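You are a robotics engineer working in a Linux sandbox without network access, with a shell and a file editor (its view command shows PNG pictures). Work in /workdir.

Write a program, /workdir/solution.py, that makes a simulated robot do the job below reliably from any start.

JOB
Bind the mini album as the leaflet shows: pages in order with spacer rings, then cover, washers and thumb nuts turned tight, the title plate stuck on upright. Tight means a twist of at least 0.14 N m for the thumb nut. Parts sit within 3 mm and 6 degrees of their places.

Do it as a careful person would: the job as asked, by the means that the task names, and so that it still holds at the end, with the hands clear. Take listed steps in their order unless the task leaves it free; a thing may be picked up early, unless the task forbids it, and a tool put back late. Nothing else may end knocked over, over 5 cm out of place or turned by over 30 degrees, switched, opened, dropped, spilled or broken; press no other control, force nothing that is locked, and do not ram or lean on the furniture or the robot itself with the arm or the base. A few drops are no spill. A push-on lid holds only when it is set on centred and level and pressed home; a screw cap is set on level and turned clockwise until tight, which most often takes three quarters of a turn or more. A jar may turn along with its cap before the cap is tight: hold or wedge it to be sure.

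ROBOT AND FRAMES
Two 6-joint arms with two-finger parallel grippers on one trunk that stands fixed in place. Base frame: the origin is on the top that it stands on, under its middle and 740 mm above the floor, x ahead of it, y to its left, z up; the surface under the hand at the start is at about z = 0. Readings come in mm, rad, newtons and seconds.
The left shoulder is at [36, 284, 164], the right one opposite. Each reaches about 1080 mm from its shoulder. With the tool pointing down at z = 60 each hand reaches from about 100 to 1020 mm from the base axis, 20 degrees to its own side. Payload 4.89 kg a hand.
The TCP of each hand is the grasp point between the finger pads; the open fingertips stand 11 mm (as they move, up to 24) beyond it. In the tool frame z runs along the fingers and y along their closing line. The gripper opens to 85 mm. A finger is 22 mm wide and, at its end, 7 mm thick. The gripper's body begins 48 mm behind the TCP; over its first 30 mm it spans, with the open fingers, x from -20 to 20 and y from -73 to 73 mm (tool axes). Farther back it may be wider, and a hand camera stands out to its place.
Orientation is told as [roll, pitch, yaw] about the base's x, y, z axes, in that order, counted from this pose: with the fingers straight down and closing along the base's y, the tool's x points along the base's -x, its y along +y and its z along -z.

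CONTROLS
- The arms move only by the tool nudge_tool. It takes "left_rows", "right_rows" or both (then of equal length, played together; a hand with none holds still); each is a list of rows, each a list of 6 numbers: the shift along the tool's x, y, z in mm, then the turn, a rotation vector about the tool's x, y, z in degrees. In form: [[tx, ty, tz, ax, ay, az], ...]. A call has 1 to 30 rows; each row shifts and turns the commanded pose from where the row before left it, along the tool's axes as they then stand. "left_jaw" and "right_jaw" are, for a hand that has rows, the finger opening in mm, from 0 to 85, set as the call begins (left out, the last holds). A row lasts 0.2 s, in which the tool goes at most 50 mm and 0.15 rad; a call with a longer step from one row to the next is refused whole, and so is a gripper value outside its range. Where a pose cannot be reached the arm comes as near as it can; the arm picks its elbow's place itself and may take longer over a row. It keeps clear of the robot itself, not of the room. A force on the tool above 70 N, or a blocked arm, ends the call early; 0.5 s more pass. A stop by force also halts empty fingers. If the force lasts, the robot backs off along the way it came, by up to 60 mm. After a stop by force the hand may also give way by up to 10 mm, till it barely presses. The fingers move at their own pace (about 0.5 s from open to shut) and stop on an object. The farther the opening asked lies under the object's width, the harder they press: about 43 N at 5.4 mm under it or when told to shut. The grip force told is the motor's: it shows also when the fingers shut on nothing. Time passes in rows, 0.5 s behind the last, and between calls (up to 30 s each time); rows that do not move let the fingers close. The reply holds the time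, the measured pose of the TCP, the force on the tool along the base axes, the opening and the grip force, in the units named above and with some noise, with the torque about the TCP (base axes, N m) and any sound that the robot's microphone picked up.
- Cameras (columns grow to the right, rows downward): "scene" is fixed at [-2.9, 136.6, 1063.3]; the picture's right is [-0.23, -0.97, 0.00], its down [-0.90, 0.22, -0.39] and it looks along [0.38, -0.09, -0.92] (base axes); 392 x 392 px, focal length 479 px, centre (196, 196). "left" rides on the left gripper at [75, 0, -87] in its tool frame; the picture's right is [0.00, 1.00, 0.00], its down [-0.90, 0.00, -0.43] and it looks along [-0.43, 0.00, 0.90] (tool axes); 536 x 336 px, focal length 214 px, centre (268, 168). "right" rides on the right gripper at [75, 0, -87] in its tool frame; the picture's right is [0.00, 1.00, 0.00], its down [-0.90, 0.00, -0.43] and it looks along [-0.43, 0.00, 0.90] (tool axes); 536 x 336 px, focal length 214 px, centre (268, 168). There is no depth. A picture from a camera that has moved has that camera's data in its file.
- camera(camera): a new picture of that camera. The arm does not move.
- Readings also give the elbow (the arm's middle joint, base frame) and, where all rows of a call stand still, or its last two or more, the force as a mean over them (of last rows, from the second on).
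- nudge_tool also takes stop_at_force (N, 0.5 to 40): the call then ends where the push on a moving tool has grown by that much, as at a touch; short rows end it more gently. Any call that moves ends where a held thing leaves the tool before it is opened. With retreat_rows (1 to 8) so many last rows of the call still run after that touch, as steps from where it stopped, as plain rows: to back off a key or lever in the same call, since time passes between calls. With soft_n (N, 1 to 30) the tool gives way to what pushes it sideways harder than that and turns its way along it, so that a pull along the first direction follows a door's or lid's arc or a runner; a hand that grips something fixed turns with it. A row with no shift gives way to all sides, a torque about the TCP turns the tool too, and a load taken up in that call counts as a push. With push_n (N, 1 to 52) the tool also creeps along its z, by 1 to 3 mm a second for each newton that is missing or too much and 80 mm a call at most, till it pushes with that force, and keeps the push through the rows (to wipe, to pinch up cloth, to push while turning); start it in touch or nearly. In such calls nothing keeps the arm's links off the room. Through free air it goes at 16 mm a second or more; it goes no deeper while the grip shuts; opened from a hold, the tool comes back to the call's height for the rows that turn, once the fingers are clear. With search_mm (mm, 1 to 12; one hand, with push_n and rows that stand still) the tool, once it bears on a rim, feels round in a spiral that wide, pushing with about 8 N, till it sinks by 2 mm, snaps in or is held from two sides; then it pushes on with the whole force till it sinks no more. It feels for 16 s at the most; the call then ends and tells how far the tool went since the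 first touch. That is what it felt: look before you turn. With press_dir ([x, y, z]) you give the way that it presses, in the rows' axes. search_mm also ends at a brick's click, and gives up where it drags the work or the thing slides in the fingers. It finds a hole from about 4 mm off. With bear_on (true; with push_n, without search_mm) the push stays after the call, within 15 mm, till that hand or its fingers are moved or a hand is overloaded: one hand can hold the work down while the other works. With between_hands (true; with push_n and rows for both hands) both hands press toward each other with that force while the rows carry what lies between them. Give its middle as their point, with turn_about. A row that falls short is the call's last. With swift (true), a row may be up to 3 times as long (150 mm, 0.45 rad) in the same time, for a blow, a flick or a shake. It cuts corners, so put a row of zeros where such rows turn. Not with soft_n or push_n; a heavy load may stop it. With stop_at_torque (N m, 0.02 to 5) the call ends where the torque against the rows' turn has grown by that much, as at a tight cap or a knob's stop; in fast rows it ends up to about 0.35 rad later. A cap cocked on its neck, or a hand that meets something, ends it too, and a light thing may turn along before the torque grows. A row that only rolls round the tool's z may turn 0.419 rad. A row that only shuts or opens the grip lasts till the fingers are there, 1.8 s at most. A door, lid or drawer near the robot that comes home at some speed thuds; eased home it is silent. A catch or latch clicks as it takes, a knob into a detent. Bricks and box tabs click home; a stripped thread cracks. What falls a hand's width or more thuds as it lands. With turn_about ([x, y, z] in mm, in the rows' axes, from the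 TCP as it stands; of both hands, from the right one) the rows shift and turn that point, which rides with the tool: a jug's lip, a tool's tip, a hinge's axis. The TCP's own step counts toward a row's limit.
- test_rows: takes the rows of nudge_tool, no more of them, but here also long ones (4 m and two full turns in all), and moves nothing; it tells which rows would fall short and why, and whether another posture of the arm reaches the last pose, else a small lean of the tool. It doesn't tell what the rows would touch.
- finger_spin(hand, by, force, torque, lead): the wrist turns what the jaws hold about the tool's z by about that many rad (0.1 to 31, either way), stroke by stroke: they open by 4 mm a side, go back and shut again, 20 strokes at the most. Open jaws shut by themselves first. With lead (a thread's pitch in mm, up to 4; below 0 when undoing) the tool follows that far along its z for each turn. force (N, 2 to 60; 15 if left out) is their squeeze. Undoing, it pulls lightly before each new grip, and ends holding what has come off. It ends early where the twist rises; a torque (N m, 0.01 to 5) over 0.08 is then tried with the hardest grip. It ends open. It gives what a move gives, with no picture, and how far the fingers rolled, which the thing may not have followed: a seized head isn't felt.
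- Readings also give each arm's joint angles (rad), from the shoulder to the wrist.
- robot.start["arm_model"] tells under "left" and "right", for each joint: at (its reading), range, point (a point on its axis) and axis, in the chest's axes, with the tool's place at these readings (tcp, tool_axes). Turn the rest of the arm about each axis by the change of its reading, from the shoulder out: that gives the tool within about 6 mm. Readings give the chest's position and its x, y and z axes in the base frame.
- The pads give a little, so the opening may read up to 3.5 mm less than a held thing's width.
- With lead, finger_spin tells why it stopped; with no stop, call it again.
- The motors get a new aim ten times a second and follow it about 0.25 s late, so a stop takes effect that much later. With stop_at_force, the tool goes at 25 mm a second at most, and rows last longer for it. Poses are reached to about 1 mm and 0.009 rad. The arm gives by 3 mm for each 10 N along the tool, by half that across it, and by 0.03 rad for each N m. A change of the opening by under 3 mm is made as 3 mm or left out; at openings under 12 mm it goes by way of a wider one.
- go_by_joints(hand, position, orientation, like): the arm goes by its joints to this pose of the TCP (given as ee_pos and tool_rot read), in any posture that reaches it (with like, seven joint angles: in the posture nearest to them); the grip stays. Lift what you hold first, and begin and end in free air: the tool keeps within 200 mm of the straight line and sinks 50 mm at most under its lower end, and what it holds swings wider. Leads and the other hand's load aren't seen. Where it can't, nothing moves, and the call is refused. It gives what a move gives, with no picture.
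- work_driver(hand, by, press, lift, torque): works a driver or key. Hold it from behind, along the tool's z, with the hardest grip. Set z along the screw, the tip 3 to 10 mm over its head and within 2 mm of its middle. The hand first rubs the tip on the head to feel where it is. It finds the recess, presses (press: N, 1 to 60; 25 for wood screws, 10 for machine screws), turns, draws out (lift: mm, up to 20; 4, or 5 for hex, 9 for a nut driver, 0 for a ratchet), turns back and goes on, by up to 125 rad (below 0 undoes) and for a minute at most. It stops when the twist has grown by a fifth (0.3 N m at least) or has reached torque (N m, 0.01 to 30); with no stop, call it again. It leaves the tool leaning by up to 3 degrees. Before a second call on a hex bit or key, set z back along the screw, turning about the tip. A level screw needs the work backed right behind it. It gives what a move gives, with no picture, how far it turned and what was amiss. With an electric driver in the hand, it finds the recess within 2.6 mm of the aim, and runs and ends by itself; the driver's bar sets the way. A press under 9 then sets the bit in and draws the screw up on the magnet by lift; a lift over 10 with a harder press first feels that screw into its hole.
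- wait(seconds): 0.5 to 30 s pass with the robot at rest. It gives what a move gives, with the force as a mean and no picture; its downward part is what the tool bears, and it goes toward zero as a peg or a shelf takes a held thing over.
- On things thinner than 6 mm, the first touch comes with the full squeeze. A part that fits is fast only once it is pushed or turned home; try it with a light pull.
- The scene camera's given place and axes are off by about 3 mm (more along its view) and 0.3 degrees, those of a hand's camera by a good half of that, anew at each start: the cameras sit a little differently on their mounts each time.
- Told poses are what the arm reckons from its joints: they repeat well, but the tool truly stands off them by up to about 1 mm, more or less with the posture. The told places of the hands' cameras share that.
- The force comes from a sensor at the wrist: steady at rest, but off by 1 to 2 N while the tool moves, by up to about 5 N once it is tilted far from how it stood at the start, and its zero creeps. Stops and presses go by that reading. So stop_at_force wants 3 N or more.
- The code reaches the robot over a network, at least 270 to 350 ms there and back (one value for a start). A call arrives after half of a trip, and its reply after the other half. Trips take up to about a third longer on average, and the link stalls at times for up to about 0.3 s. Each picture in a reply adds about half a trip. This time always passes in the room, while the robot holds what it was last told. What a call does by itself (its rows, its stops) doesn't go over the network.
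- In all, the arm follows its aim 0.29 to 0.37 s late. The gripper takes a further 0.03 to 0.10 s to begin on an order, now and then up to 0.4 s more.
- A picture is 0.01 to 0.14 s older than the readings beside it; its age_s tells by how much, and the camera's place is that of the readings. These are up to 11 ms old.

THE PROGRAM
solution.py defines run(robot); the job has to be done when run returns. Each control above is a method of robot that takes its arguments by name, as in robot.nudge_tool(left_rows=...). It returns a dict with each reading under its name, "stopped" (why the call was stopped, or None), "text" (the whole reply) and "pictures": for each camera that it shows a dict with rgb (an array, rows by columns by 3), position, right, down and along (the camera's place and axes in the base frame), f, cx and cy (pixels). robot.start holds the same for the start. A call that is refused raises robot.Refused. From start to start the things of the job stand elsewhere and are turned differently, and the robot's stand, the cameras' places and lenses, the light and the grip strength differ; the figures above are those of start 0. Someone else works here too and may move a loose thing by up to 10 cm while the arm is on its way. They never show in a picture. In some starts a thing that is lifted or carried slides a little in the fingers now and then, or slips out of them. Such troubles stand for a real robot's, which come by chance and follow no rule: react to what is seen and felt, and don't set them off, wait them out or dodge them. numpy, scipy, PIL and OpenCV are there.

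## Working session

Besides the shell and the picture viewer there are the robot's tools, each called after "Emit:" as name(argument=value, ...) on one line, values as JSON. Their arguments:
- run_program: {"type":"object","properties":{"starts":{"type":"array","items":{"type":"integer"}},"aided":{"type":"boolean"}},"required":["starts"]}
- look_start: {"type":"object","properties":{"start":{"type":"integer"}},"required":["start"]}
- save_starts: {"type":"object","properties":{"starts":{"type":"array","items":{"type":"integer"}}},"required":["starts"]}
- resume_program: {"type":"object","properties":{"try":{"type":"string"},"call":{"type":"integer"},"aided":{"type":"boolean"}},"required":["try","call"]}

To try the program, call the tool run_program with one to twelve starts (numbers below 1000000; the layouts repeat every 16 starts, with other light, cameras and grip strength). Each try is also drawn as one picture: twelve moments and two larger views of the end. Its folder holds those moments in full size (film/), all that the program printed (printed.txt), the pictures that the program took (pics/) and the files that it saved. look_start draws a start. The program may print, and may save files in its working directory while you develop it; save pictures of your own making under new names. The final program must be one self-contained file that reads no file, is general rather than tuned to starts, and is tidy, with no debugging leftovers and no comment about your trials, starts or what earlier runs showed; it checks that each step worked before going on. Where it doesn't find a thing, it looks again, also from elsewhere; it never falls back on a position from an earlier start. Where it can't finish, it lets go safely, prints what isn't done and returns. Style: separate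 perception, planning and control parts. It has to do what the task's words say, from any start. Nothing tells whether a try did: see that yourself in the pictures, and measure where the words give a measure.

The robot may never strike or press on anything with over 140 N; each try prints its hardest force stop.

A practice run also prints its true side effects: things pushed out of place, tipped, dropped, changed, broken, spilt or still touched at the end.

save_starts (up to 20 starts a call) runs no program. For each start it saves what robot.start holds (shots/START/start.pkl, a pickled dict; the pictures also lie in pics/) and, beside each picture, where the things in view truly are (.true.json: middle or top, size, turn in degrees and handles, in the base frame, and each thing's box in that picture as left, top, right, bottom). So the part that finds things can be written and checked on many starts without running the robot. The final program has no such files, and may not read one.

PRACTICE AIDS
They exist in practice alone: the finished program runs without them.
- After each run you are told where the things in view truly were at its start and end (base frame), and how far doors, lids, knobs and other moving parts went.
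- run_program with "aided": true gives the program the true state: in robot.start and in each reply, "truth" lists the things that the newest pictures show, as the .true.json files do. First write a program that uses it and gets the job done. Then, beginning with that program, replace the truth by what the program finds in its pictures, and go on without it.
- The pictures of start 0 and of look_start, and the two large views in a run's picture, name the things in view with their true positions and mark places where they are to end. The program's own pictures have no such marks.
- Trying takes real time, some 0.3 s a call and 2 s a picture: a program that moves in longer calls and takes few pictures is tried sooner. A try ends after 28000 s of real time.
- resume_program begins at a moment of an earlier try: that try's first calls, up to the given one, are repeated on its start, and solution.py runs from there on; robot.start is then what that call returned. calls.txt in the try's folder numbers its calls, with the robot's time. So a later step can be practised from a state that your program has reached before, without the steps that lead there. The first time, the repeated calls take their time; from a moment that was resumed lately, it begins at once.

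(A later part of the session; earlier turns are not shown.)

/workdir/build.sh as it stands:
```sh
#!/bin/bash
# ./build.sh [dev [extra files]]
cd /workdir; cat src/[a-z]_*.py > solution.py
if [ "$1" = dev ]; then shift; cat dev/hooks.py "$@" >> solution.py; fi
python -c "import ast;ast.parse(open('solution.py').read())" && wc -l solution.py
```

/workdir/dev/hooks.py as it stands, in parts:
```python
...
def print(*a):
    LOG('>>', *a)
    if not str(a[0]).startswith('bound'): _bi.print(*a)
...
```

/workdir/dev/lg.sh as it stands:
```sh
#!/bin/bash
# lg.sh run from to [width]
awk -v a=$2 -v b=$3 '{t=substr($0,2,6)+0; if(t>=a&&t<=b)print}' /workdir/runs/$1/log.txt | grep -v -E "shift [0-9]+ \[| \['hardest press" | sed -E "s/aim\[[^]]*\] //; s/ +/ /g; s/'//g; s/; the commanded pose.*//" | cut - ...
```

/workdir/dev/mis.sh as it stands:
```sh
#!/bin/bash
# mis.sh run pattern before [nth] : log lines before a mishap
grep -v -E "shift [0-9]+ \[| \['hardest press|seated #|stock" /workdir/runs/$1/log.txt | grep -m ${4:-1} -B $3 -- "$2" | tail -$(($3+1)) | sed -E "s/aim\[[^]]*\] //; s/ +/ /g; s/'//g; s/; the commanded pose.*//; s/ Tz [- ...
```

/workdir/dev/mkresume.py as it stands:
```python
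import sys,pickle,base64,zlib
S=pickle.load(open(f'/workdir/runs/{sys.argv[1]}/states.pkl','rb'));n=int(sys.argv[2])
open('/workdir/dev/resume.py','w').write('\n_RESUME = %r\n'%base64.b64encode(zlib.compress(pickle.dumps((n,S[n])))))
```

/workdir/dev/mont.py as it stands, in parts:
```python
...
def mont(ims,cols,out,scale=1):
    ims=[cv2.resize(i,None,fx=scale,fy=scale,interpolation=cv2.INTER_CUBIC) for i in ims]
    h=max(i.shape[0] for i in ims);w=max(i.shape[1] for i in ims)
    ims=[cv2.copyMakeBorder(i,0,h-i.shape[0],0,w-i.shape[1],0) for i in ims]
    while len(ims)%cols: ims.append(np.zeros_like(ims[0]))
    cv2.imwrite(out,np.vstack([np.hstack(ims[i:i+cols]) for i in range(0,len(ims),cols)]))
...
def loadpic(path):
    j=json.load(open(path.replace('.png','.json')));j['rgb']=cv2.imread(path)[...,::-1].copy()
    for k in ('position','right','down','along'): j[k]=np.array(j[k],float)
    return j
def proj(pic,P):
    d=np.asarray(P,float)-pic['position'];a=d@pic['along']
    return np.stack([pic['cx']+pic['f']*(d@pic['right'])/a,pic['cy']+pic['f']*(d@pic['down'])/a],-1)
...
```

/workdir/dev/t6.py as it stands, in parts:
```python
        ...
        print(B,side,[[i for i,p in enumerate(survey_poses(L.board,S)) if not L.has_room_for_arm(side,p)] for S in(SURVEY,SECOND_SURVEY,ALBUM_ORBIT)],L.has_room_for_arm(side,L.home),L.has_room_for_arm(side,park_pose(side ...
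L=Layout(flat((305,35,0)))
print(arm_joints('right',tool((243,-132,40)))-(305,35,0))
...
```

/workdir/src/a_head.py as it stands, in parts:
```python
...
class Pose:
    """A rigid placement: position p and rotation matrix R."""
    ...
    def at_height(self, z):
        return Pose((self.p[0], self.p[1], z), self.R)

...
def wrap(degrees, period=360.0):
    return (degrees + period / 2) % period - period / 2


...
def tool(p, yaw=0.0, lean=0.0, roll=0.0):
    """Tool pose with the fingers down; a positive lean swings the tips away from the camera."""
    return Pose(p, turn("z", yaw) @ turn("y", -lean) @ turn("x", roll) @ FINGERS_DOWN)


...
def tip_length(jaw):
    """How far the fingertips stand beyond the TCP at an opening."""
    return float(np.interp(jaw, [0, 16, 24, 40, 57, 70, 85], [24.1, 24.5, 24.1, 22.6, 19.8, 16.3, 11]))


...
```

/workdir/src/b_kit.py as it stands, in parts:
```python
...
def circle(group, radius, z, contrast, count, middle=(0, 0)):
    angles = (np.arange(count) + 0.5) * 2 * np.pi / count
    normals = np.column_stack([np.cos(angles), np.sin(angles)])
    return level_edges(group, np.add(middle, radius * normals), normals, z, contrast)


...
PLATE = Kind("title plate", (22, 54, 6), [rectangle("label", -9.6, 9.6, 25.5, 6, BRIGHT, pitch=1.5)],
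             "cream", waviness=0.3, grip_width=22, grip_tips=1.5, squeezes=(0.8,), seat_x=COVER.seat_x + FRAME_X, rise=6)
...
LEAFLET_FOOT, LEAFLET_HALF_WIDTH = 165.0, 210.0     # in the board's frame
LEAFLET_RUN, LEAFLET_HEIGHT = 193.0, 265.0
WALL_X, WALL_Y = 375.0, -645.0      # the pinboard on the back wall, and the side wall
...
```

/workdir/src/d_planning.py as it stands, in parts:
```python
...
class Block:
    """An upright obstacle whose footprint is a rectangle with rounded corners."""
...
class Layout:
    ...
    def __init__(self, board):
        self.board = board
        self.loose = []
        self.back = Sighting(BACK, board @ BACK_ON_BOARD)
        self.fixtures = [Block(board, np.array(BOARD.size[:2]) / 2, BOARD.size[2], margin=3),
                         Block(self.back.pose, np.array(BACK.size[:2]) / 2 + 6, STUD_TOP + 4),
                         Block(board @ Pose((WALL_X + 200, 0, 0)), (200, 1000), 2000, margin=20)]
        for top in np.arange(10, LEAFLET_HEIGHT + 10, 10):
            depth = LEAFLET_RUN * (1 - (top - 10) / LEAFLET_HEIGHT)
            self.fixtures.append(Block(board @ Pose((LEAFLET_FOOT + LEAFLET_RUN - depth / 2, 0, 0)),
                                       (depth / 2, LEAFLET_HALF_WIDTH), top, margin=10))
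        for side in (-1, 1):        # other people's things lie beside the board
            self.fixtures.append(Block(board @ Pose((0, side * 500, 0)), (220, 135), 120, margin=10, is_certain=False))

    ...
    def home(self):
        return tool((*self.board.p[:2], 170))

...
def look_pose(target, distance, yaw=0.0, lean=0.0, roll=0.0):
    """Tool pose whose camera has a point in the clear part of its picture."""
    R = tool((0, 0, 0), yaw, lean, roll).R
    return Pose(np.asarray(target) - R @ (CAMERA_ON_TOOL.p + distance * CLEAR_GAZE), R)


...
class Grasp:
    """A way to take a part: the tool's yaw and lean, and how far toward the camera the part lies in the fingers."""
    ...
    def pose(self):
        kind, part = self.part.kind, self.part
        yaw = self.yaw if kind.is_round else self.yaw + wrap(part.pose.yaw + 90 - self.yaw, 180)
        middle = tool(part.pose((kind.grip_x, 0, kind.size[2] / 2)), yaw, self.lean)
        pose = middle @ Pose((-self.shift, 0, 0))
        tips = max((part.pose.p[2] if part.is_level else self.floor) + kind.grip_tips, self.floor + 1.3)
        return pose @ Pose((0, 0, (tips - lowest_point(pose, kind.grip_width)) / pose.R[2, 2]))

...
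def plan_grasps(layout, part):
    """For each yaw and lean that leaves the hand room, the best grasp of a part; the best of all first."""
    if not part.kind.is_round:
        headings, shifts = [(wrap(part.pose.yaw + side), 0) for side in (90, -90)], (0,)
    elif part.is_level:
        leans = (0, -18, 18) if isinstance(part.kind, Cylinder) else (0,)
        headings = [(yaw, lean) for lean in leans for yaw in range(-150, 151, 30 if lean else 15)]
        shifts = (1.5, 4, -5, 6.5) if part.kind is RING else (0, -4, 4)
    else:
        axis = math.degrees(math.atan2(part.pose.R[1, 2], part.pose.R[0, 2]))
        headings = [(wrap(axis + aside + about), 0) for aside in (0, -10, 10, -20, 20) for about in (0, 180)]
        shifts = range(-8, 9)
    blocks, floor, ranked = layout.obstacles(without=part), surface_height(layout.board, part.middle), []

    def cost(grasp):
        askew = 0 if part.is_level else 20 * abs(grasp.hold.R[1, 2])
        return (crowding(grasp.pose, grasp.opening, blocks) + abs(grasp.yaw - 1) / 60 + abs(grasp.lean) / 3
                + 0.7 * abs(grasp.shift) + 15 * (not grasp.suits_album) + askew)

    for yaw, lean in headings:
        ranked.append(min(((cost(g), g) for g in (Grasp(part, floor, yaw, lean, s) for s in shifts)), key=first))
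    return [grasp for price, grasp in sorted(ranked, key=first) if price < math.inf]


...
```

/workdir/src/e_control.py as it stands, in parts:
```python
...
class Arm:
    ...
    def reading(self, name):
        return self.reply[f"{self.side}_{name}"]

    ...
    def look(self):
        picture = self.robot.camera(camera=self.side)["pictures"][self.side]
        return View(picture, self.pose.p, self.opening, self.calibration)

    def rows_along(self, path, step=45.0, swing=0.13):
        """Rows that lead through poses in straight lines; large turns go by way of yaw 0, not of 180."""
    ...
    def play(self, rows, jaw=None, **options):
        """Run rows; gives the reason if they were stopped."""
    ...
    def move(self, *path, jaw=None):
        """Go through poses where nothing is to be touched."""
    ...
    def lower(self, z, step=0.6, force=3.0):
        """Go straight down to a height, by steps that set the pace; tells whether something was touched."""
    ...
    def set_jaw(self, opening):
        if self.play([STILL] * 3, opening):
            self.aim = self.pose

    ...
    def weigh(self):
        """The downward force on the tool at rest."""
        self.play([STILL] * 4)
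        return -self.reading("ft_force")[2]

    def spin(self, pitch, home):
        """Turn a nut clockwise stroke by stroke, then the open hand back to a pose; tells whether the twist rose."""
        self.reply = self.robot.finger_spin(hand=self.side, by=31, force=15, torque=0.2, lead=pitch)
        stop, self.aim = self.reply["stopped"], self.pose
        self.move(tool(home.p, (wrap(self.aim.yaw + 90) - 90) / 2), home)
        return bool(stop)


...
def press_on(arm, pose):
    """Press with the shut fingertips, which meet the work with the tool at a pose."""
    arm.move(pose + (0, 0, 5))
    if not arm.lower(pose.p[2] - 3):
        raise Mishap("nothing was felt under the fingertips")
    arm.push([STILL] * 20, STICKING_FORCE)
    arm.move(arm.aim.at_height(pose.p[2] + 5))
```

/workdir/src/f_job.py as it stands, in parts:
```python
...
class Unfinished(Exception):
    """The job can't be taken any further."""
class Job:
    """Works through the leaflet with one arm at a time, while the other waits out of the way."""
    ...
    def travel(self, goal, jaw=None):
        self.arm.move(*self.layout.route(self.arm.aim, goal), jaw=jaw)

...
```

View /workdir/view/show.png

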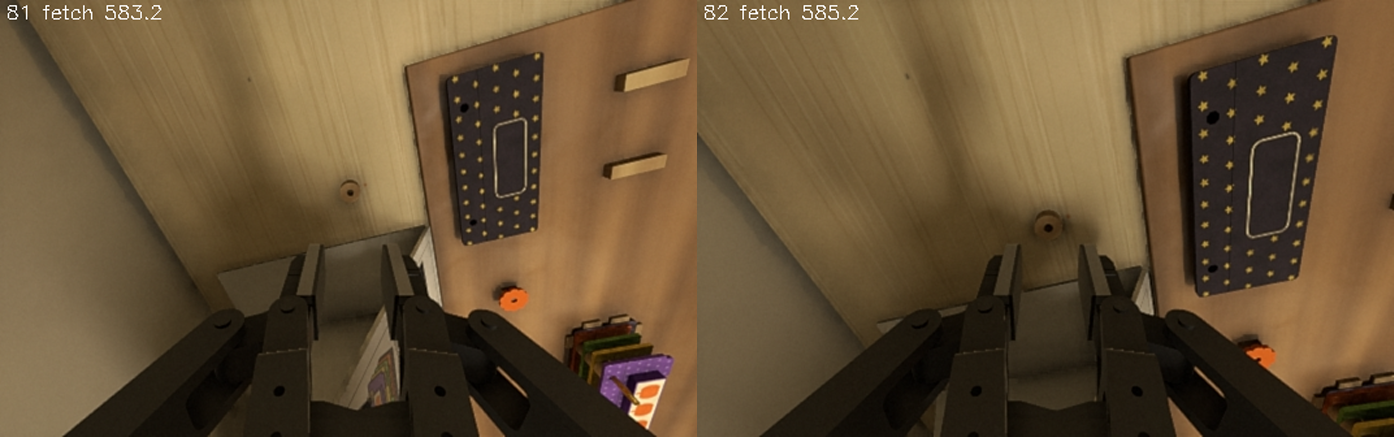

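```bash
cd /workdir && cat > dev/t7.py <<'E'
import sys;sys.path.insert(0,'dev')
from mont import *
import glob
ims=[]
for st,cam,B in((0,'scene',(355,85)),(0,'left',(355,85)),(0,'right',(355,85))):
    p=loadpic(f'start0/pics/000_{cam}.png');im=cv2.resize(p['rgb'][...,::-1],None,fx=2,fy=2,interpolation=cv2.INTER_CUBIC)
    for run,c in((193,(0,0,255)),(134,(0,255,0))):
        P=np.array([(165,-210,0),(165,210,0),(165+run,210,265),(165+run,-210,265)],float)+(*B,0)
        for a,b in zip(P,np.roll(P,1,0)):
            Q=a+(b-a)*np.linspace(0,1,40)[:,None]; Q=Q[(Q-p['position'])@p['along']>20]
            for u in proj(p,Q)*2: cv2.circle(im,tuple(np.int32(np.clip(u,-999,9999))),1,c,-1)
    ims.append(im[:560,:800])
mont(ims[:2],2,'view/show.png')
E
python dev/t7.py
```

```text
(no output)
```

View /workdir/view/show.png

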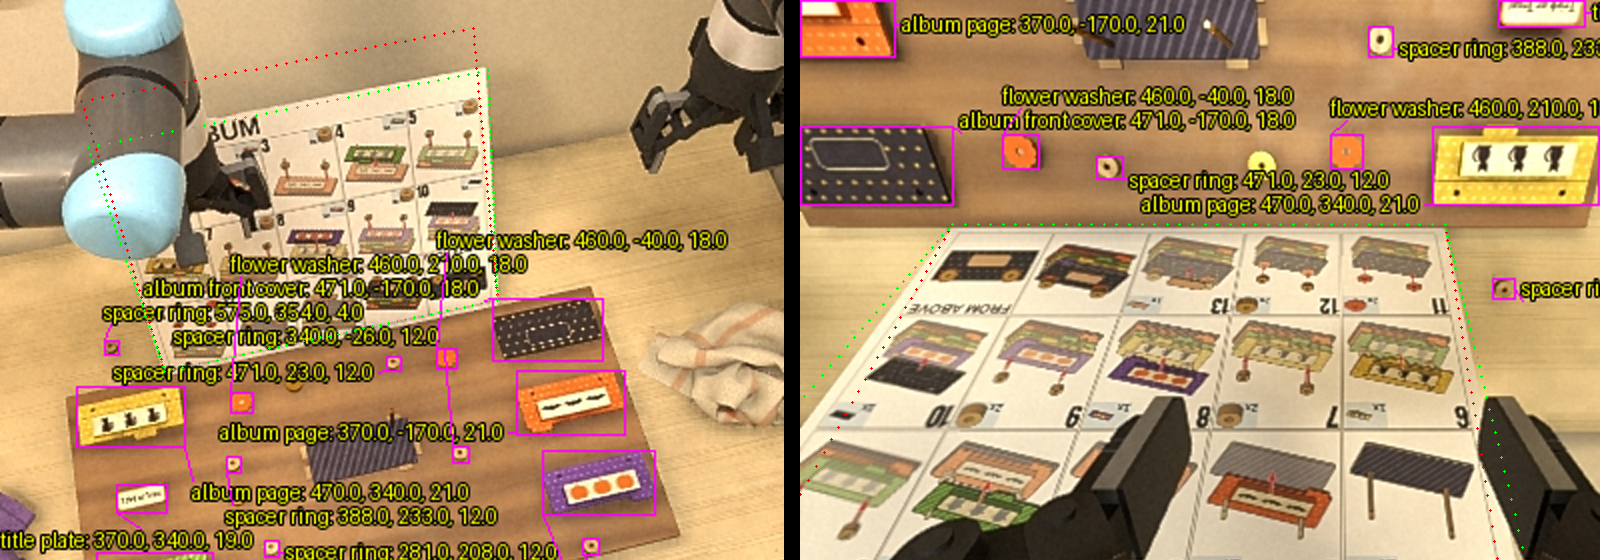

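```bash
cd /workdir && dev/mis.sh 028_start15 "where it was" 3 1 200; grep -E "stock" runs/028_start15/log.txt | sed -E "s/\('(page|late|over|sher)[^)]*\),? ?//g; s/'//g" | cut -c1-330 | head -4;  dev/mis.sh 028_start15 "didn't close" 3 1 200; dev/mis.sh 028_start15 "didn't close" 2 2 200;dev/mis.sh 028_start15 "didn't close" 2 6 200; dev/mis.sh 028_start15 "laid down" 3 1 200; grep -E "stopped" runs/028_start15/full.txt | grep -v -E "as much" | cut -c1-250; grep -A8 "didn't close" runs/028_start10/log.txt | grep -E "stock|again"| sed -E "s/\('(page|late|over|sher)[^)]*\),? ?//g; s/'//g" | cut -c1-330
```

```text
[ 177.4] == bind call 104 spacer ring on the right post at 15 mm
[ 181.2] again #28 spacer ring [342.02 -31.77 11.94] yaw -0.0 tilt 0 {hole: 1.0, rim: 1.0} seen 1.0 moved [-0.04 0.15 -0.01] [(ring, [342.0, -32.0, 12.0], -31.0, 0)]
[ 183.4] again #29 spacer ring [342.02 -31.77 11.92] yaw -0.0 tilt 0 {hole: 0.5, rim: 0.5} seen 2.0 moved [ 0. 0. -0.02] []
[ 216.2] >> spacer ring on the right post at 15 mm: it isnt where it was seen
[  61.4] stock [(ring, 342, -31, 11, 0.99, 0), (ring, 318, 330, 12, 0.99, 0), (ring, 375, 173, 12, 0.99, 0), (ring, 209, 210, 12, 0.98, 0), ( nut, 424, 162, 13, 0.95, 0), (ring, 351, 238, 12, 0.95, 0), ( nut, 632, -166, 6, 0.88, 0), (ring, 117, 181, 3, 0.88, 0), (ring, 144, 6, 3, 0.88, 0), (ring, 185, 275, 8, 0.83, 47)] missing 
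[ 216.2] stock [(ring, 318, 330, 12, 0.99, 0), (ring, 209, 210, 12, 0.98, 0), ( nut, 424, 162, 13, 0.95, 0), (ring, 351, 238, 12, 0.95, 0), ( nut, 632, -166, 6, 0.88, 0), (ring, 117, 181, 3, 0.88, 0), (ring, 144, 6, 3, 0.88, 0), (ring, 185, 275, 8, 0.83, 47), (ring, 387, -100, 11, 1.0, 0)] missing []
[ 749.5] stock [( nut, 424, 162, 13, 0.95, 0), ( nut, 632, -166, 6, 0.88, 0), (ring, 185, 275, 8, 0.83, 47), (ring, 105, 189, 4, 0.95, 0)] missing []
[ 831.7] stock [( nut, 424, 162, 13, 0.95, 0), ( nut, 632, -166, 6, 0.88, 0), (ring, 185, 275, 8, 0.83, 47), (ring, 97, 207, 3, 0.92, 0)] missing []
[ 688.3] again #94 spacer ring [117.09 181.34 3.5 ] yaw -0.0 tilt 0 {hole: 1.0, rim: 0.91} seen 1.0 moved [-0.2 -0.12 -0.12] [(ring, [117.0, 181.0, 4.0], -28.0, 0)]
[ 690.5] again #95 spacer ring [117.37 181.41 4.09] yaw 0.0 tilt 0 {hole: 1.0, rim: 0.95} seen 2.0 moved [0.28 0.07 0.59] [(ring, [117.0, 181.0, 4.0], -28.0, 0)]
[ 696.8] text l p[127.7 181.6 28.4] F[0.3, 0.9, 0.4] w 0.0 g 24.6 [stopped in row 3 (left hand): the held thing left the tool
[ 698.7] >> spacer ring on the left post at 47 mm: the fingers didnt close on it
[ 769.7] again #107 spacer ring [105.62 189.92 3.92] yaw 0.0 tilt 0 {hole: 1.0, rim: 0.91} seen 1.0 moved [-0.09 0.02 -0.08] [(ring, [106.0, 190.0, 4.0], -30.0, 0)]
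[ 771.9] again #108 spacer ring [105.84 189.91 4.43] yaw 0.0 tilt 0 {hole: 1.0, rim: 0.95} seen 2.0 moved [ 0.22 -0.01 0.51] [(ring, [106.0, 190.0, 4.0], -30.0, 0)]
[ 780.4] >> spacer ring on the left post at 47 mm: the fingers didnt close on it
[1094.0] again #157 spacer ring [ 70.56 196.14 4.19] yaw -0.0 tilt 0 {hole: 1.0, rim: 0.89} seen 2.0 moved [ 0.06 -0.16 0.03] [(ring, [70.0, 196.0, 4.0], -85.0, 0)]
[1100.3] text l p[ 80.2 196.3 28.4] F[-0.2, 0.5, 0.2] w 0.0 g 26.5 [stopped in row 3 (left hand): the held thing left the tool
[1102.1] >> spacer ring on the left post at 47 mm: the fingers didnt close on it
[1318.0] again #170 spacer ring [184.47 275.94 6.92] yaw -146.3 tilt 44 {hole: 1.0, rim: 0.91} seen 1.3 moved [-0.69 0.14 -1.24] [(ring, [185.0, 276.0, 8.0], -162.0, 44)]
[1320.3] again #171 spacer ring [184.3 275.95 7.85] yaw -146.1 tilt 44 {hole: 1.0, rim: 0.75} seen 2.0 moved [-0.17 0.01 0.93] [(ring, [185.0, 276.0, 8.0], -162.0, 44)]
[1327.1] took spacer ring shift -8 r p[177.7 276.9 26.1] F[-0.9, 0.7, -1.9] w 15.9 g 32.5 want [176.31 276.17 26.5 ]
[1327.1] >> spacer ring on the left post at 47 mm: it has to be laid down and taken anew
98 170.1 nudge_ l 11 {'stop_at_force': 3.0} [394.7, 126.8, 41.1] [-0.002, 0.0, 0.002] [0.4, 0.4, 1.1] 15.7 33.1 ['stopped in row 11 (left hand): the force on the tool changed by as muc']
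161 267.0 nudge_ l 11 {'stop_at_force': 3.0} [392.2, 42.3, 40.8] [-0.002, -0.004, 0.0] [0.2, 0.1, 0.8] 15.9 32.9 ['stopped in row 11 (left hand): the force on the tool changed by as muc']
229 364.8 nudge_ r 10 {'stop_at_force': 3.0} [365.3, 84.4, 91.2] [0.002, -0.004, 1.565] [0.2, 0.1, -1.0] 24.1 32.8 ['stopped in row 9 (right hand): the force on the tool changed by as muc']
232 375.0 nudge_ r 10 {'stop_at_force': 3.0} [365.2, 84.7, 51.6] [0.0, -0.002, 1.565] [0.9, -0.1, 0.4] 24.1 32.9 ['stopped in row 9 (right hand): the force on the tool changed by as muc']
262 433.4 nudge_ l 11 {'stop_at_force': 3.0} [392.1, 127.3, 51.1] [-0.002, 0.002, -0.011] [0.3, 0.0, 0.3] 15.7 32.9 ['stopped in row 11 (left hand): the force on the tool changed by as muc']
286 476.0 nudge_ l 11 {'stop_at_force': 3.0} [391.2, 42.6, 52.0] [0.001, 0.002, -0.005] [0.5, 0.7, 0.8] 15.7 32.4 ['stopped in row 11 (left hand): the force on the tool changed by as muc']
312 524.8 nudge_ l 11 {'stop_at_force': 3.0} [365.6, 83.8, 62.9] [-0.002, 0.001, 1.567] [-0.4, 0.6, 0.6] 24.1 33.0 ['stopped in row 10 (left hand): the force on the tool changed by as muc']
336 568.1 nudge_ l 11 {'stop_at_force': 3.0} [392.1, 126.5, 62.9] [-0.003, -0.005, -0.002] [0.0, 0.4, 0.3] 15.7 33.0 ['stopped in row 11 (left hand): the force on the tool changed by as muc']
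380 641.1 nudge_ l 11 {'stop_at_force': 3.0} [365.9, 84.3, 100.8] [0.0, -0.004, -1.571] [-0.6, -0.2, 0.6] 24.1 32.6 ['stopped in row 11 (left hand): the force on the tool changed by as muc']
442 696.8 nudge_ l 3 {'left_jaw': 0.0} [127.7, 181.6, 28.4] [0.002, 0.316, 0.0] [0.3, 0.9, 0.4] 0.0 24.6 ['stopped in row 3 (left hand): the held thing left the tool; the comman']
788 1020.3 nudge_ l 3 {'left_jaw': 0.0} [87.8, 196.2, 28.5] [0.004, 0.311, 0.002] [-0.5, 0.4, 1.0] 9.9 0.2 ['stopped in row 1 (left hand): the force on the tool passed its limit a']
874 1100.3 nudge_ l 3 {'left_jaw': 0.0} [80.2, 196.3, 28.4] [-0.002, 0.316, -0.002] [-0.2, 0.5, 0.2] 0.0 26.5 ['stopped in row 3 (left hand): the held thing left the tool; the comman']
1291 1339.8 nudge_ r 29 {'stop_at_force': 3.0} [284.9, 75.7, 34.7] [0.0, 0.351, 0.0] [-1.5, 0.2, -1.5] 15.9 32.9 ['stopped in row 29 (right hand): the force on the tool changed by as mu']
[ 396.0] stock [(ring, 369, 261, 11, 0.98, 0), (ring, 210, 78, 11, 0.97, 0), (ring, 200, 130, 11, 0.96, 0), ( nut, 274, -76, 13, 0.96, 0), ( nut, 471, 144, 13, 0.94, 0), (ring, 176, -15, 3, 0.9, 0), (ring, 107, -219, 3, 0.88, 0), (ring, 328, -5, 11, 0.99, 0)] missing []
```

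```bash
cd /workdir && cat > dev/ed.py <<'E'
def sub(path, old, new):
    s=open(path).read(); assert s.count(old)==1,(path,old[:60],s.count(old)); open(path,'w').write(s.replace(old,new))
def between(path, a, b, new):
    s=open(path).read(); i=s.index(a); j=s.index(b,i); open(path,'w').write(s[:i]+new+s[j:])
A,K,V,P,C,J,H='src/a_head.py','src/b_kit.py','src/c_perception.py','src/d_planning.py','src/e_control.py','src/f_job.py','dev/hooks.py'
E
python - <<'E'
import sys;sys.path.insert(0,'dev')
from ed import *
sub(C,'''        stop, self.aim = self.reply["stopped"], self.pose
        self.move(tool(home.p, (wrap(self.aim.yaw + 90) - 90) / 2), home)
        return bool(stop)
''','''        stop, wound = self.reply["stopped"], 90 - wrap(self.pose.yaw + 90)
        self.play([[0, 0, 0, 0, 0, -wound / 15]] * 15)
        self.aim = self.pose
        self.move(home)
        return bool(stop)
''')
sub(K,'LEAFLET_RUN, LEAFLET_HEIGHT = 193.0, 265.0','LEAFLET_RUN, LEAFLET_HEIGHT = 138.0, 265.0')
sub(P,'''            depth = LEAFLET_RUN * (1 - (top - 10) / LEAFLET_HEIGHT)
            self.fixtures.append(Block(board @ Pose((LEAFLET_FOOT + LEAFLET_RUN - depth / 2, 0, 0)),
                                       (depth / 2, LEAFLET_HALF_WIDTH), top, margin=10))
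''','''            depth = WALL_X - LEAFLET_FOOT - LEAFLET_RUN * (top - 10) / LEAFLET_HEIGHT
            self.fixtures.append(Block(board @ Pose((WALL_X - depth / 2, 0, 0)), (depth / 2, LEAFLET_HALF_WIDTH + 3), top, margin=10))
''')
sub(P,'''        ranked.append(min(((cost(g), g) for g in (Grasp(part, floor, yaw, lean, s) for s in shifts)), key=first))
''','''        options = [math.copysign(7, lean)] if lean else shifts      # leaning pads reach low only at one corner
        ranked.append(min(((cost(g), g) for g in (Grasp(part, floor, yaw, lean, s) for s in options)), key=first))
''')
sub(P,'''        tips = max((part.pose.p[2] if part.is_level else self.floor) + kind.grip_tips, self.floor + 1.3)
''','''        tips = max(self.floor + 1.3, part.pose.p[2] + kind.grip_tips if part.is_level and not self.lean else 0)
''')
E
sed -i 's/^L=Layout(flat((305,35,0)))/raise SystemExit\n&/' dev/t6.py; python dev/t6.py; grep "== bind" runs/028_start8/log.txt | tail -2;  grep "== bind" runs/028_start14/log.txt | sed -n 11p; grep "== bind" runs/028_start15/log.txt | sed -n 11p
python dev/mkresume.py 028_start8 $(grep "== bind" runs/028_start8/log.txt | tail -1 | awk '{for(i=1;i<NF;i++) if($i=="call") print $(i+1)}'); ./build.sh dev dev/resume.py
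```

```text
(305, -15) left [[], [], []] True True True
(305, -15) right [[], [], []] True True True
(355, -15) left [[], [], []] True True True
(355, -15) right [[], [], []] True True True
(305, 85) left [[], [], []] True True True
(305, 85) right [[3], [], []] True True True
(355, 85) left [[], [], []] True True True
(355, 85) right [[], [], []] True True True
[1011.3] == bind call 605 washer on the right post at 59 mm
[1047.3] == bind call 628 thumb nut on the left post at 62 mm
[ 578.3] == bind call 358 spacer ring on the left post at 47 mm
[ 668.3] == bind call 392 spacer ring on the left post at 47 mm
1587 solution.py
```

Emit:
resume_program(try="028_start8", call=628, aided=true)

```text
start 8: the program ran to its end; ended at 1623 s after 126 calls; force stops 0; side effects: none; picture: runs/029_start8/film.png
truly, at the start (base frame, mm): album page middle [320.0, -170.0, 21.0], turned -90.0 degrees; spacer ring middle [242.0, 73.0, 12.0], turned -72.0 degrees; album page middle [215.0, 340.0, 21.0], turned -90.0 degrees; spacer ring middle [436.0, -1.0, 12.0], turned 177.0 degrees; spacer ring middle [197.0, 258.0, 12.0], turned -87.0 degrees; album page middle [420.0, 340.0, 21.0], turned -90.0 degrees; spacer ring middle [344.0, 185.0, 12.0], turned -93.0 degrees; album page middle [215.0, -170.0, 21.0], turned -90.0 degrees; spacer ring middle [264.0, 218.0, 12.0], turned 46.0 degrees; spacer ring middle [392.0, 88.0, 12.0], turned -16.0 degrees; album front cover middle [421.0, -170.0, 18.0], turned -90.0 degrees; title plate middle [320.0, 340.0, 19.0], turned -90.0 degrees; flower washer middle [410.0, 210.0, 18.0], turned -90.0 degrees; flower washer middle [410.0, -40.0, 18.0], turned -90.0 degrees; thumb nut middle [389.0, 249.0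, 14.0], turned -90.0 degrees; album leaflet middle [566.0, 85.0, 133.0], turned -90.0 degrees
truly, at the end (base frame, mm): album page middle [320.0, 86.0, 17.0], turned -91.0 degrees; album page middle [320.0, 86.0, 28.0], turned -91.0 degrees; album page middle [320.0, 86.0, 39.0], turned -91.0 degrees; album page middle [320.0, 86.0, 50.0], turned -91.0 degrees; album front cover middle [320.0, 86.0, 57.0], turned -91.0 degrees; title plate middle [313.0, 87.0, 62.0], turned -91.0 degrees; flower washer middle [340.0, 128.0, 60.0], turned -93.0 degrees; flower washer middle [339.0, 43.0, 60.0], turned -91.0 degrees; thumb nut middle [341.0, 128.0, 68.0], turned 165.0 degrees; thumb nut middle [340.0, 44.0, 68.0], turned 179.0 degrees; album back cover middle [321.0, 86.0, 40.0], turned -91.0 degrees; album project board middle [305.0, 86.0, 8.0], turned -90.0 degrees; album leaflet middle [566.0, 85.0, 133.0], turned -90.0 degrees
The album is bound.
```

```bash
cd /workdir && dev/lg.sh 029_start8 0 9999 170 | grep -v -E "seated|again" | cut -c1-150; grep finger runs/029_start8/full.txt | sed -E 's/\{.*\}//' | cut -c1-200
```

```text
[ 0.0] == bind call 628 thumb nut on the left post at 62 mm
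[1059.8] took thumb nut shift 0 l p[389.7 249. 35.1] yaw -0.0 F[0.1, -0.1, -0.2] Tz -0.02 w 20.4 g 21.3 want [388.86 249.11 35.09]
[1062.0] inhand #2 thumb nut [-0.11 0.32 0. ] 0.00 {hole: 1.0, rim: 0.94} 0.68 [340.6 127.33 100.89] [( nut, [341.0, 127.0, 101.0], -90.0, 1)]
[1065.9] weigh 0.5
[1071.3] touch to 90.8 l p[341.2 126.9 93.9] yaw -0.0 F[-0.3, -0.4, 0.0] Tz -0.02 w 20.4 g 21.4
[1140.2] spin False
[1208.9] spin False
[1241.4] spin True
[1249.0] text l p[340.9 127.6 89.4] yaw 17.2 F[-0.4, -0.4, -1.1] Tz -0.08 w 20.4 g 20.5 [stopped in row 7 (left hand): the torque grew by the amount a
[1250.8] twist 0.16 True turned 13
[1266.1] twist 0.25 False turned 60
[1273.7] >> bound: thumb nut on the left post at 62 mm
[1273.7] == bind call 665 thumb nut on the right post at 62 mm
[1286.5] took thumb nut shift 0 l p[ 149.6 -114.8 35.1] yaw -0.1 F[0.0, -0.3, -0.2] Tz -0.03 w 20.4 g 20.3 want [ 149.35 -115.18 35.71]
[1289.4] inhand #7 thumb nut [-0.1 0.21 0. ] -0.00 {hole: 1.0, rim: 0.94} 0.66 [338.38 44.5 101.16] [( nut, [339.0, 45.0, 101.0], -87.0, 1)]
[1293.3] weigh 0.9
[1300.4] touch to 90.5 l p[339.3 43.4 93.9] yaw -1.0 F[0.3, -1.0, 0.0] Tz -0.03 w 20.4 g 21.1
[1368.8] spin False
[1437.5] spin False
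[1472.3] spin True
[1477.8] text l p[338.8 43.9 89.5] yaw 26.7 F[0.3, -0.4, -0.7] Tz -0.09 w 20.8 g 20.6 [stopped in row 3 (left hand): the torque grew by the amount ask
[1479.7] twist 0.16 True turned 3
[1494.0] twist 0.25 False turned 60
[1501.6] >> bound: thumb nut on the right post at 62 mm
[1511.2] text l p[340.5 127.7 89.5] yaw 12.4 F[1.0, -0.8, -0.6] Tz -0.03 w 20.8 g 20.7 [stopped in row 9 (left hand): the torque grew by the amount as
[1513.0] twist 0.16 True turned 18
[1527.7] twist 0.25 False turned 61
[1535.7] text l p[339.1 44. 89.1] yaw 27.2 F[0.4, -1.8, -0.5] Tz -0.08 w 20.4 g 20.5 [stopped in row 3 (left hand): the torque grew by the amount aske
[1537.5] twist 0.16 True turned 3
[1552.2] twist 0.25 False turned 60
[1552.2] == bind call 721 title plate at 59 mm
[1568.0] took title plate shift 0 l p[320.4 340.8 41.8] yaw 89.3 F[-0.4, -0.5, 0.1] Tz -0.03 w 21.6 g 0.7 want [319.3 340.22 41.65]
[1570.8] inhand #12 title plate [-0.16 0.31 0. ] -0.06 {label: 1.0} 0.59 [311.21 86.99 98.95] [(late, [312.0, 87.0, 99.0], -91.0, 0)]
[1585.7] touch to 85.8 l p[311.5 86.1 89. ] yaw 88.9 F[0.0, -0.9, 0.6] Tz -0.01 w 0.0 g 11.4
[1590.7] push 20.0 l p[311.6 86. 88.5] yaw 88.9 F[-4.7, 2.3, 19.6] Tz -0.01 w 0.0 g 10.7
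[1596.4] touch to 85.8 l p[311.4 100.3 88.9] yaw 88.9 F[0.1, -0.8, 0.3] Tz -0.03 w 0.0 g 10.9
[1601.5] push 20.0 l p[311.5 100.3 88.4] yaw 88.9 F[-4.2, 2.7, 19.2] Tz -0.06 w 0.0 g 11.4
[1607.3] touch to 85.8 l p[310.7 72.8 88.9] yaw 88.9 F[-0.5, -0.3, 0.4] Tz -0.02 w 0.0 g 11.2
[1612.3] push 20.0 l p[310.8 72.8 88.3] yaw 89.0 F[-5.4, 3.4, 21.8] Tz 0.02 w 0.0 g 11.1
[1620.1] >> bound: title plate at 59 mm
[1622.7] >> The album is bound.
[1622.7] end, cpu 2.251060595
643 1134.8 finger l 0  [339.6, 127.8, 91.7] [0.01, -0.014, -3.139] [0.3, -0.1, -1.0] 31.3 0.0 ['fingers rolled: 18.85', 'strokes: 7']
646 1203.4 finger l 0  [340.1, 127.6, 88.7] [0.005, -0.016, 3.14] [-0.2, -0.5, -0.9] 31.3 0.0 ['fingers rolled: 18.85', 'strokes: 7']
649 1235.9 finger l 0  [340.1, 127.1, 90.8] [-0.004, -0.005, -0.719] [-0.4, -0.3, -0.6] 30.9 0.0 ['fingers rolled: 3.613', 'strokes: 4', 'stopped: the twist at the wrist rose to the torque asked for']
681 1363.3 finger l 0  [339.2, 42.8, 91.1] [0.016, -0.005, 2.958] [0.2, -0.3, -0.2] 31.5 0.0 ['fingers rolled: 19.024', 'strokes: 7']
684 1431.9 finger l 0  [339.5, 42.4, 88.0] [-0.011, 0.0, 2.962] [-0.2, -0.4, -0.4] 31.5 0.1 ['fingers rolled: 19.024', 'strokes: 7']
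687 1466.8 finger l 0  [338.7, 43.0, 91.5] [0.002, 0.002, -1.061] [-0.5, -0.5, -0.5] 31.5 0.1 ['fingers rolled: 3.787', 'strokes: 4', 'stopped: the twist at the wrist rose to the torque asked for']
```

```bash
cd /workdir && cat > dev/x1.py <<'E'

def _shove(job, step, sign):
    arm = job.arm
    def plate():
        t = arm.look().truth
        return [(x['name'][-5:], x['centre'], x['yaw']) for x in t if 'plate' in x['name'] or 'front' in x['name']]
    R = tool((0,0,0), 0).R
    top = lambda y, z: Pose(job.album(step.seat.p + (0, y, z + tip_length(0))), R)
    arm.move(arm.aim.at_height(125), top(sign*42, 40), jaw=0); before = plate()
    arm.move(top(sign*42, 2))
    stop = arm.play(arm.rows_along([top(sign*31, 2)], 0.7), stop_at_force=4)
    f = arm.reading('ft_force'); arm.aim = arm.pose
    arm.move(top(sign*44, 2), top(sign*44, 40))
    _bi.print('shove', bool(stop), f, before, plate())
def _stick(job, step):
    global STICKING_FORCE
    job.arm.set_jaw(0)
    _shove(job, step, 1)
    for n, f in enumerate((4, 9, 20)):
        STICKING_FORCE = f
        job.arm.move(Pose(job.album(step.seat.p + (0, 0, 40 + tip_length(0))), job.arm.aim.R))
        press_on(job.arm, Pose(job.album(step.seat.p + (0, 0, PLATE.size[2] + tip_length(0))), job.arm.aim.R))
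        _bi.print('pressed', f)
        _shove(job, step, (-1, 1, -1)[n])
    raise Unfinished('x')
Job.stick_on = _stick
E
python dev/mkresume.py 029_start8 721; ./build.sh dev dev/resume.py dev/x1.py; head -3 runs/029_start8/calls.txt; wc -l runs/029_start8/calls.txt
```

```text
1613 solution.py
1 2.9 s nudge_tool
2 4.3 s nudge_tool
3 4.7 s test_rows
754 runs/029_start8/calls.txt
```

Emit:
resume_program(try="029_start8", call=721, aided=true)

```text
start 8: the program ran to its end; ended at 1665 s after 56 calls; force stops 0; side effects: none; picture: runs/030_start8/film.png
truly, at the start (base frame, mm): album page middle [320.0, -170.0, 21.0], turned -90.0 degrees; spacer ring middle [242.0, 73.0, 12.0], turned -72.0 degrees; album page middle [215.0, 340.0, 21.0], turned -90.0 degrees; spacer ring middle [436.0, -1.0, 12.0], turned 177.0 degrees; spacer ring middle [197.0, 258.0, 12.0], turned -87.0 degrees; album page middle [420.0, 340.0, 21.0], turned -90.0 degrees; spacer ring middle [344.0, 185.0, 12.0], turned -93.0 degrees; album page middle [215.0, -170.0, 21.0], turned -90.0 degrees; spacer ring middle [264.0, 218.0, 12.0], turned 46.0 degrees; spacer ring middle [392.0, 88.0, 12.0], turned -16.0 degrees; album front cover middle [421.0, -170.0, 18.0], turned -90.0 degrees; title plate middle [320.0, 340.0, 19.0], turned -90.0 degrees; flower washer middle [410.0, 210.0, 18.0], turned -90.0 degrees; flower washer middle [410.0, -40.0, 18.0], turned -90.0 degrees; thumb nut middle [389.0, 249.0, 14.0], turned -90.0 degrees; album leaflet middle [566.0, 85.0, 133.0], turned -90.0 degrees
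truly, at the end (base frame, mm): album page middle [320.0, 87.0, 17.0], turned -90.0 degrees; album page middle [320.0, 86.0, 28.0], turned -91.0 degrees; album page middle [321.0, 86.0, 39.0], turned -90.0 degrees; album page middle [320.0, 86.0, 50.0], turned -90.0 degrees; album front cover middle [321.0, 87.0, 57.0], turned -91.0 degrees; title plate middle [313.0, 89.0, 62.0], turned -90.0 degrees; flower washer middle [340.0, 128.0, 60.0], turned -93.0 degrees; flower washer middle [340.0, 44.0, 60.0], turned -91.0 degrees; thumb nut middle [340.0, 128.0, 68.0], turned 165.0 degrees; thumb nut middle [340.0, 44.0, 68.0], turned 179.0 degrees; album back cover middle [321.0, 86.0, 40.0], turned -90.0 degrees; album project board middle [305.0, 86.0, 8.0], turned -90.0 degrees; album leaflet middle [566.0, 85.0, 133.0], turned -90.0 degrees
shove True [0.0, 0.1, -0.3] [('cover', [320.0, 87.0, 57.0], -91.0), ('plate', [313.0, 87.0, 62.0], -91.0)] [('cover', [320.0, 86.0, 57.0], -90.0), ('plate', [312.0, 85.0, 62.0], -90.0)]
pressed 4
shove False [0.0, -0.6, 0.1] [('cover', [320.0, 86.0, 57.0], -90.0), ('plate', [312.0, 85.0, 62.0], -90.0)] [('cover', [320.0, 87.0, 57.0], -91.0), ('plate', [313.0, 88.0, 62.0], -90.0)]
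pressed 9
shove True [-0.6, 1.2, -0.5] [('cover', [320.0, 87.0, 57.0], -91.0), ('plate', [313.0, 88.0, 62.0], -90.0)] [('cover', [320.0, 86.0, 57.0], -90.0), ('plate', [313.0, 87.0, 62.0], -90.0)]
pressed 20
shove False [-0.3, -0.7, -0.2] [('cover', [320.0, 86.0, 57.0], -90.0), ('plate', [313.0, 87.0, 62.0], -90.0)] [('cover', [321.0, 87.0, 57.0], -91.0), ('plate', [313.0, 89.0, 62.0], -90.0)]
Stopped: x
Not done: title plate at 59 mm
```

```bash
cd /workdir && cat > dev/x1.py <<'E'

def _pull(job, step, R):
    arm = job.arm
    def plate():
        t = arm.look().truth
        return [(x['name'][-5:], x['centre'], x['tilt']) for x in t if 'plate' in x['name'] or 'front' in x['name']]
    at = lambda z: Pose(job.album(step.seat.p + (0, 0, z + tip_length(22))), R)
    arm.move(at(25), jaw=33); arm.move(at(1.8)); arm.set_jaw(26); w0 = arm.weigh(); arm.set_jaw(21.2); w1 = arm.weigh()
    out = []
    for z in (4, 7):
        arm.play(arm.rows_along([at(z)], 0.7)); arm.aim = at(z); out += [arm.weigh(), plate()]
    _bi.print('pull', w0, w1, arm.reading('grip_force'), out)
    arm.lower(at(1.5).p[2], force=3); arm.set_jaw(33); arm.move(at(25), jaw=33); arm.set_jaw(0)
def _stick(job, step):
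    global STICKING_FORCE
    R = job.arm.aim.R
    _pull(job, step, R)
    for n, f in enumerate((3, 6, 10, 20)):
        STICKING_FORCE = f
        press_on(job.arm, Pose(job.album(step.seat.p + (0, 0, PLATE.size[2] + tip_length(0))), R))
        _bi.print('pressed', f)
        _pull(job, step, R)
    raise Unfinished('x')
Job.stick_on = _stick
E
./build.sh dev dev/resume.py dev/x1.py
```

```text
1611 solution.py
```

Emit:
resume_program(try="029_start8", call=721, aided=true)

```text
start 8: the program ran to its end; ended at 1770 s after 112 calls; force stops 0; side effects: none; picture: runs/031_start8/film.png
truly, at the start (base frame, mm): album page middle [320.0, -170.0, 21.0], turned -90.0 degrees; spacer ring middle [242.0, 73.0, 12.0], turned -72.0 degrees; album page middle [215.0, 340.0, 21.0], turned -90.0 degrees; spacer ring middle [436.0, -1.0, 12.0], turned 177.0 degrees; spacer ring middle [197.0, 258.0, 12.0], turned -87.0 degrees; album page middle [420.0, 340.0, 21.0], turned -90.0 degrees; spacer ring middle [344.0, 185.0, 12.0], turned -93.0 degrees; album page middle [215.0, -170.0, 21.0], turned -90.0 degrees; spacer ring middle [264.0, 218.0, 12.0], turned 46.0 degrees; spacer ring middle [392.0, 88.0, 12.0], turned -16.0 degrees; album front cover middle [421.0, -170.0, 18.0], turned -90.0 degrees; title plate middle [320.0, 340.0, 19.0], turned -90.0 degrees; flower washer middle [410.0, 210.0, 18.0], turned -90.0 degrees; flower washer middle [410.0, -40.0, 18.0], turned -90.0 degrees; thumb nut middle [389.0, 249.0, 14.0], turned -90.0 degrees; album leaflet middle [566.0, 85.0, 133.0], turned -90.0 degrees
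truly, at the end (base frame, mm): album page middle [320.0, 86.0, 17.0], turned -90.0 degrees; album page middle [320.0, 86.0, 28.0], turned -91.0 degrees; album page middle [320.0, 86.0, 39.0], turned -91.0 degrees; album page middle [320.0, 86.0, 50.0], turned -90.0 degrees; album front cover middle [320.0, 86.0, 57.0], turned -91.0 degrees; title plate middle [311.0, 86.0, 62.0], turned -91.0 degrees; flower washer middle [340.0, 128.0, 60.0], turned -93.0 degrees; flower washer middle [339.0, 44.0, 60.0], turned -91.0 degrees; thumb nut middle [340.0, 128.0, 68.0], turned 165.0 degrees; thumb nut middle [339.0, 44.0, 68.0], turned 179.0 degrees; album back cover middle [320.0, 86.0, 40.0], turned -90.0 degrees; album project board middle [305.0, 86.0, 8.0], turned -90.0 degrees; album leaflet middle [566.0, 85.0, 133.0], turned -90.0 degrees
pull 0.8 0.6 0.1 [0.9, [('cover', [320.0, 87.0, 57.0], 0), ('plate', [312.0, 86.0, 64.0], 0)], 0.7, [('cover', [320.0, 87.0, 57.0], 0), ('plate', [312.0, 86.0, 67.0], 0)]]
pressed 3
pull 0.2 0.6 1.1 [0.3, [('cover', [320.0, 87.0, 57.0], 0), ('plate', [312.0, 86.0, 64.0], 0)], 0.3, [('cover', [320.0, 87.0, 57.0], 0), ('plate', [312.0, 86.0, 67.0], 0)]]
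pressed 6
pull 0.1 -0.1 1.0 [0.3, [('cover', [320.0, 87.0, 57.0], 0), ('plate', [312.0, 86.0, 64.0], 0)], 0.6, [('cover', [320.0, 87.0, 57.0], 0), ('plate', [312.0, 86.0, 67.0], 0)]]
pressed 10
pull 0.7 0.7 1.1 [0.4, [('cover', [320.0, 86.0, 57.0], 0), ('plate', [312.0, 86.0, 64.0], 0)], 0.6, [('cover', [320.0, 86.0, 57.0], 0), ('plate', [311.0, 86.0, 67.0], 0)]]
pressed 20
pull -0.5 -0.6 9.3 [0.1, [('cover', [320.0, 86.0, 57.0], 0), ('plate', [312.0, 86.0, 64.0], 1)], 0.7, [('cover', [320.0, 86.0, 57.0], 0), ('plate', [312.0, 86.0, 67.0], 1)]]
Stopped: x
Not done: title plate at 59 mm
```

```bash
cd /workdir && cat > dev/x2.py <<'E'

def _x(job):
    arm = job.arm; B = job.layout.board
    job.travel(job.layout.home)
    n = 0
    for y in (-85, 0):
        t = B((165 + 138 * 50 / 265, y, 50))
        p = look_pose(t, 150, 0, 35)
        arm.move(p + (-30, 0, 20), p, jaw=85); cv2.imwrite(f'z{n}.png', arm.look().rgb[..., ::-1]); n += 1
    arm.move(job.layout.home + (0, 0, 30))
    pl = [p for p in job.layout.loose if p.kind is PLATE][0]
    for yaw, lean in ((0, 35), (80, 35)):
        p = look_pose(pl.middle, 140, yaw, lean)
        arm.move(p + (0, 0, 70), p); cv2.imwrite(f'z{n}.png', arm.look().rgb[..., ::-1]); n += 1
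        arm.move(p + (0, 0, 70))
    raise Unfinished('x')
Job.run = _x
E
./build.sh dev dev/resume.py dev/x2.py; ls runs/029_start8/film; python - <<'E'
import cv2
im=cv2.imread('/workdir/runs/029_start8/film.png');print(im.shape)
E
```

```text
1604 solution.py
00_0s.png
01_49s.png
02_93s.png
03_161s.png
04_260s.png
05_366s.png
06_563s.png
07_735s.png
08_906s.png
09_1135s.png
10_1363s.png
11_1623s.png
(1000, 1280, 3)
```

Emit:
resume_program(try="029_start8", call=721)

```text
start 8: the program ran to its end; ended at 1568 s after 8 calls; force stops 0; side effects: none; picture: runs/032_start8/film.png
truly, at the start (base frame, mm): album page middle [320.0, -170.0, 21.0], turned -90.0 degrees; spacer ring middle [242.0, 73.0, 12.0], turned -72.0 degrees; album page middle [215.0, 340.0, 21.0], turned -90.0 degrees; spacer ring middle [436.0, -1.0, 12.0], turned 177.0 degrees; spacer ring middle [197.0, 258.0, 12.0], turned -87.0 degrees; album page middle [420.0, 340.0, 21.0], turned -90.0 degrees; spacer ring middle [344.0, 185.0, 12.0], turned -93.0 degrees; album page middle [215.0, -170.0, 21.0], turned -90.0 degrees; spacer ring middle [264.0, 218.0, 12.0], turned 46.0 degrees; spacer ring middle [392.0, 88.0, 12.0], turned -16.0 degrees; album front cover middle [421.0, -170.0, 18.0], turned -90.0 degrees; title plate middle [320.0, 340.0, 19.0], turned -90.0 degrees; flower washer middle [410.0, 210.0, 18.0], turned -90.0 degrees; flower washer middle [410.0, -40.0, 18.0], turned -90.0 degrees; thumb nut middle [389.0, 249.0, 14.0], turned -90.0 degrees; album leaflet middle [566.0, 85.0, 133.0], turned -90.0 degrees
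truly, at the end (base frame, mm): album page middle [320.0, 86.0, 17.0], turned -91.0 degrees; album page middle [320.0, 86.0, 28.0], turned -91.0 degrees; album page middle [320.0, 86.0, 39.0], turned -91.0 degrees; album page middle [320.0, 86.0, 50.0], turned -91.0 degrees; album front cover middle [320.0, 87.0, 57.0], turned -91.0 degrees; title plate middle [320.0, 341.0, 19.0], turned -90.0 degrees; flower washer middle [340.0, 128.0, 60.0], turned -93.0 degrees; flower washer middle [339.0, 44.0, 60.0], turned -91.0 degrees; thumb nut middle [340.0, 128.0, 68.0], turned 165.0 degrees; thumb nut middle [339.0, 44.0, 68.0], turned 179.0 degrees; album back cover middle [320.0, 86.0, 40.0], turned -91.0 degrees; album project board middle [305.0, 86.0, 8.0], turned -90.0 degrees; album leaflet middle [566.0, 85.0, 133.0], turned -90.0 degrees
Stopped: the left arm stopped: it fell short
Not done: title plate at 59 mm
```

```bash
cd /workdir && ls runs/032_start8/*.png; tail -4 runs/032_start8/full.txt | cut -c1-200; python - <<'E'
import sys;sys.path.insert(0,'dev')
from mont import *
import glob
ims=[cv2.rotate(cv2.imread(f),cv2.ROTATE_180) for f in sorted(glob.glob('runs/032_start8/z*.png'))]
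mont(ims,2,'view/show.png',1.7)
E
```

```text
runs/032_start8/film.png
runs/032_start8/z0.png
runs/032_start8/z1.png
725 1559.8 nudge_ l 5 {'left_jaw': 85.0} [504.5, 83.9, 131.0] [0.005, -0.609, -0.009] [-1.1, -1.3, -0.2] 85.3 0.0 []
727 1562.5 nudge_ l 6 {} [304.3, 84.7, 200.0] [0.002, -0.002, -0.002] [-0.2, -0.7, -0.4] 85.3 0.2 []
728 1565.0 nudge_ l 9 {} [334.0, 321.1, 166.7] [0.009, -0.566, -0.012] [-1.0, -1.8, -0.4] 85.3 0.2 []
729 1567.4 nudge_ l 7 {'left_jaw': 60.0} [305.0, 85.2, 271.2] [-0.005, 0.002, 0.005] [-0.2, 0.0, -1.0] 60.5 0.0 []
```

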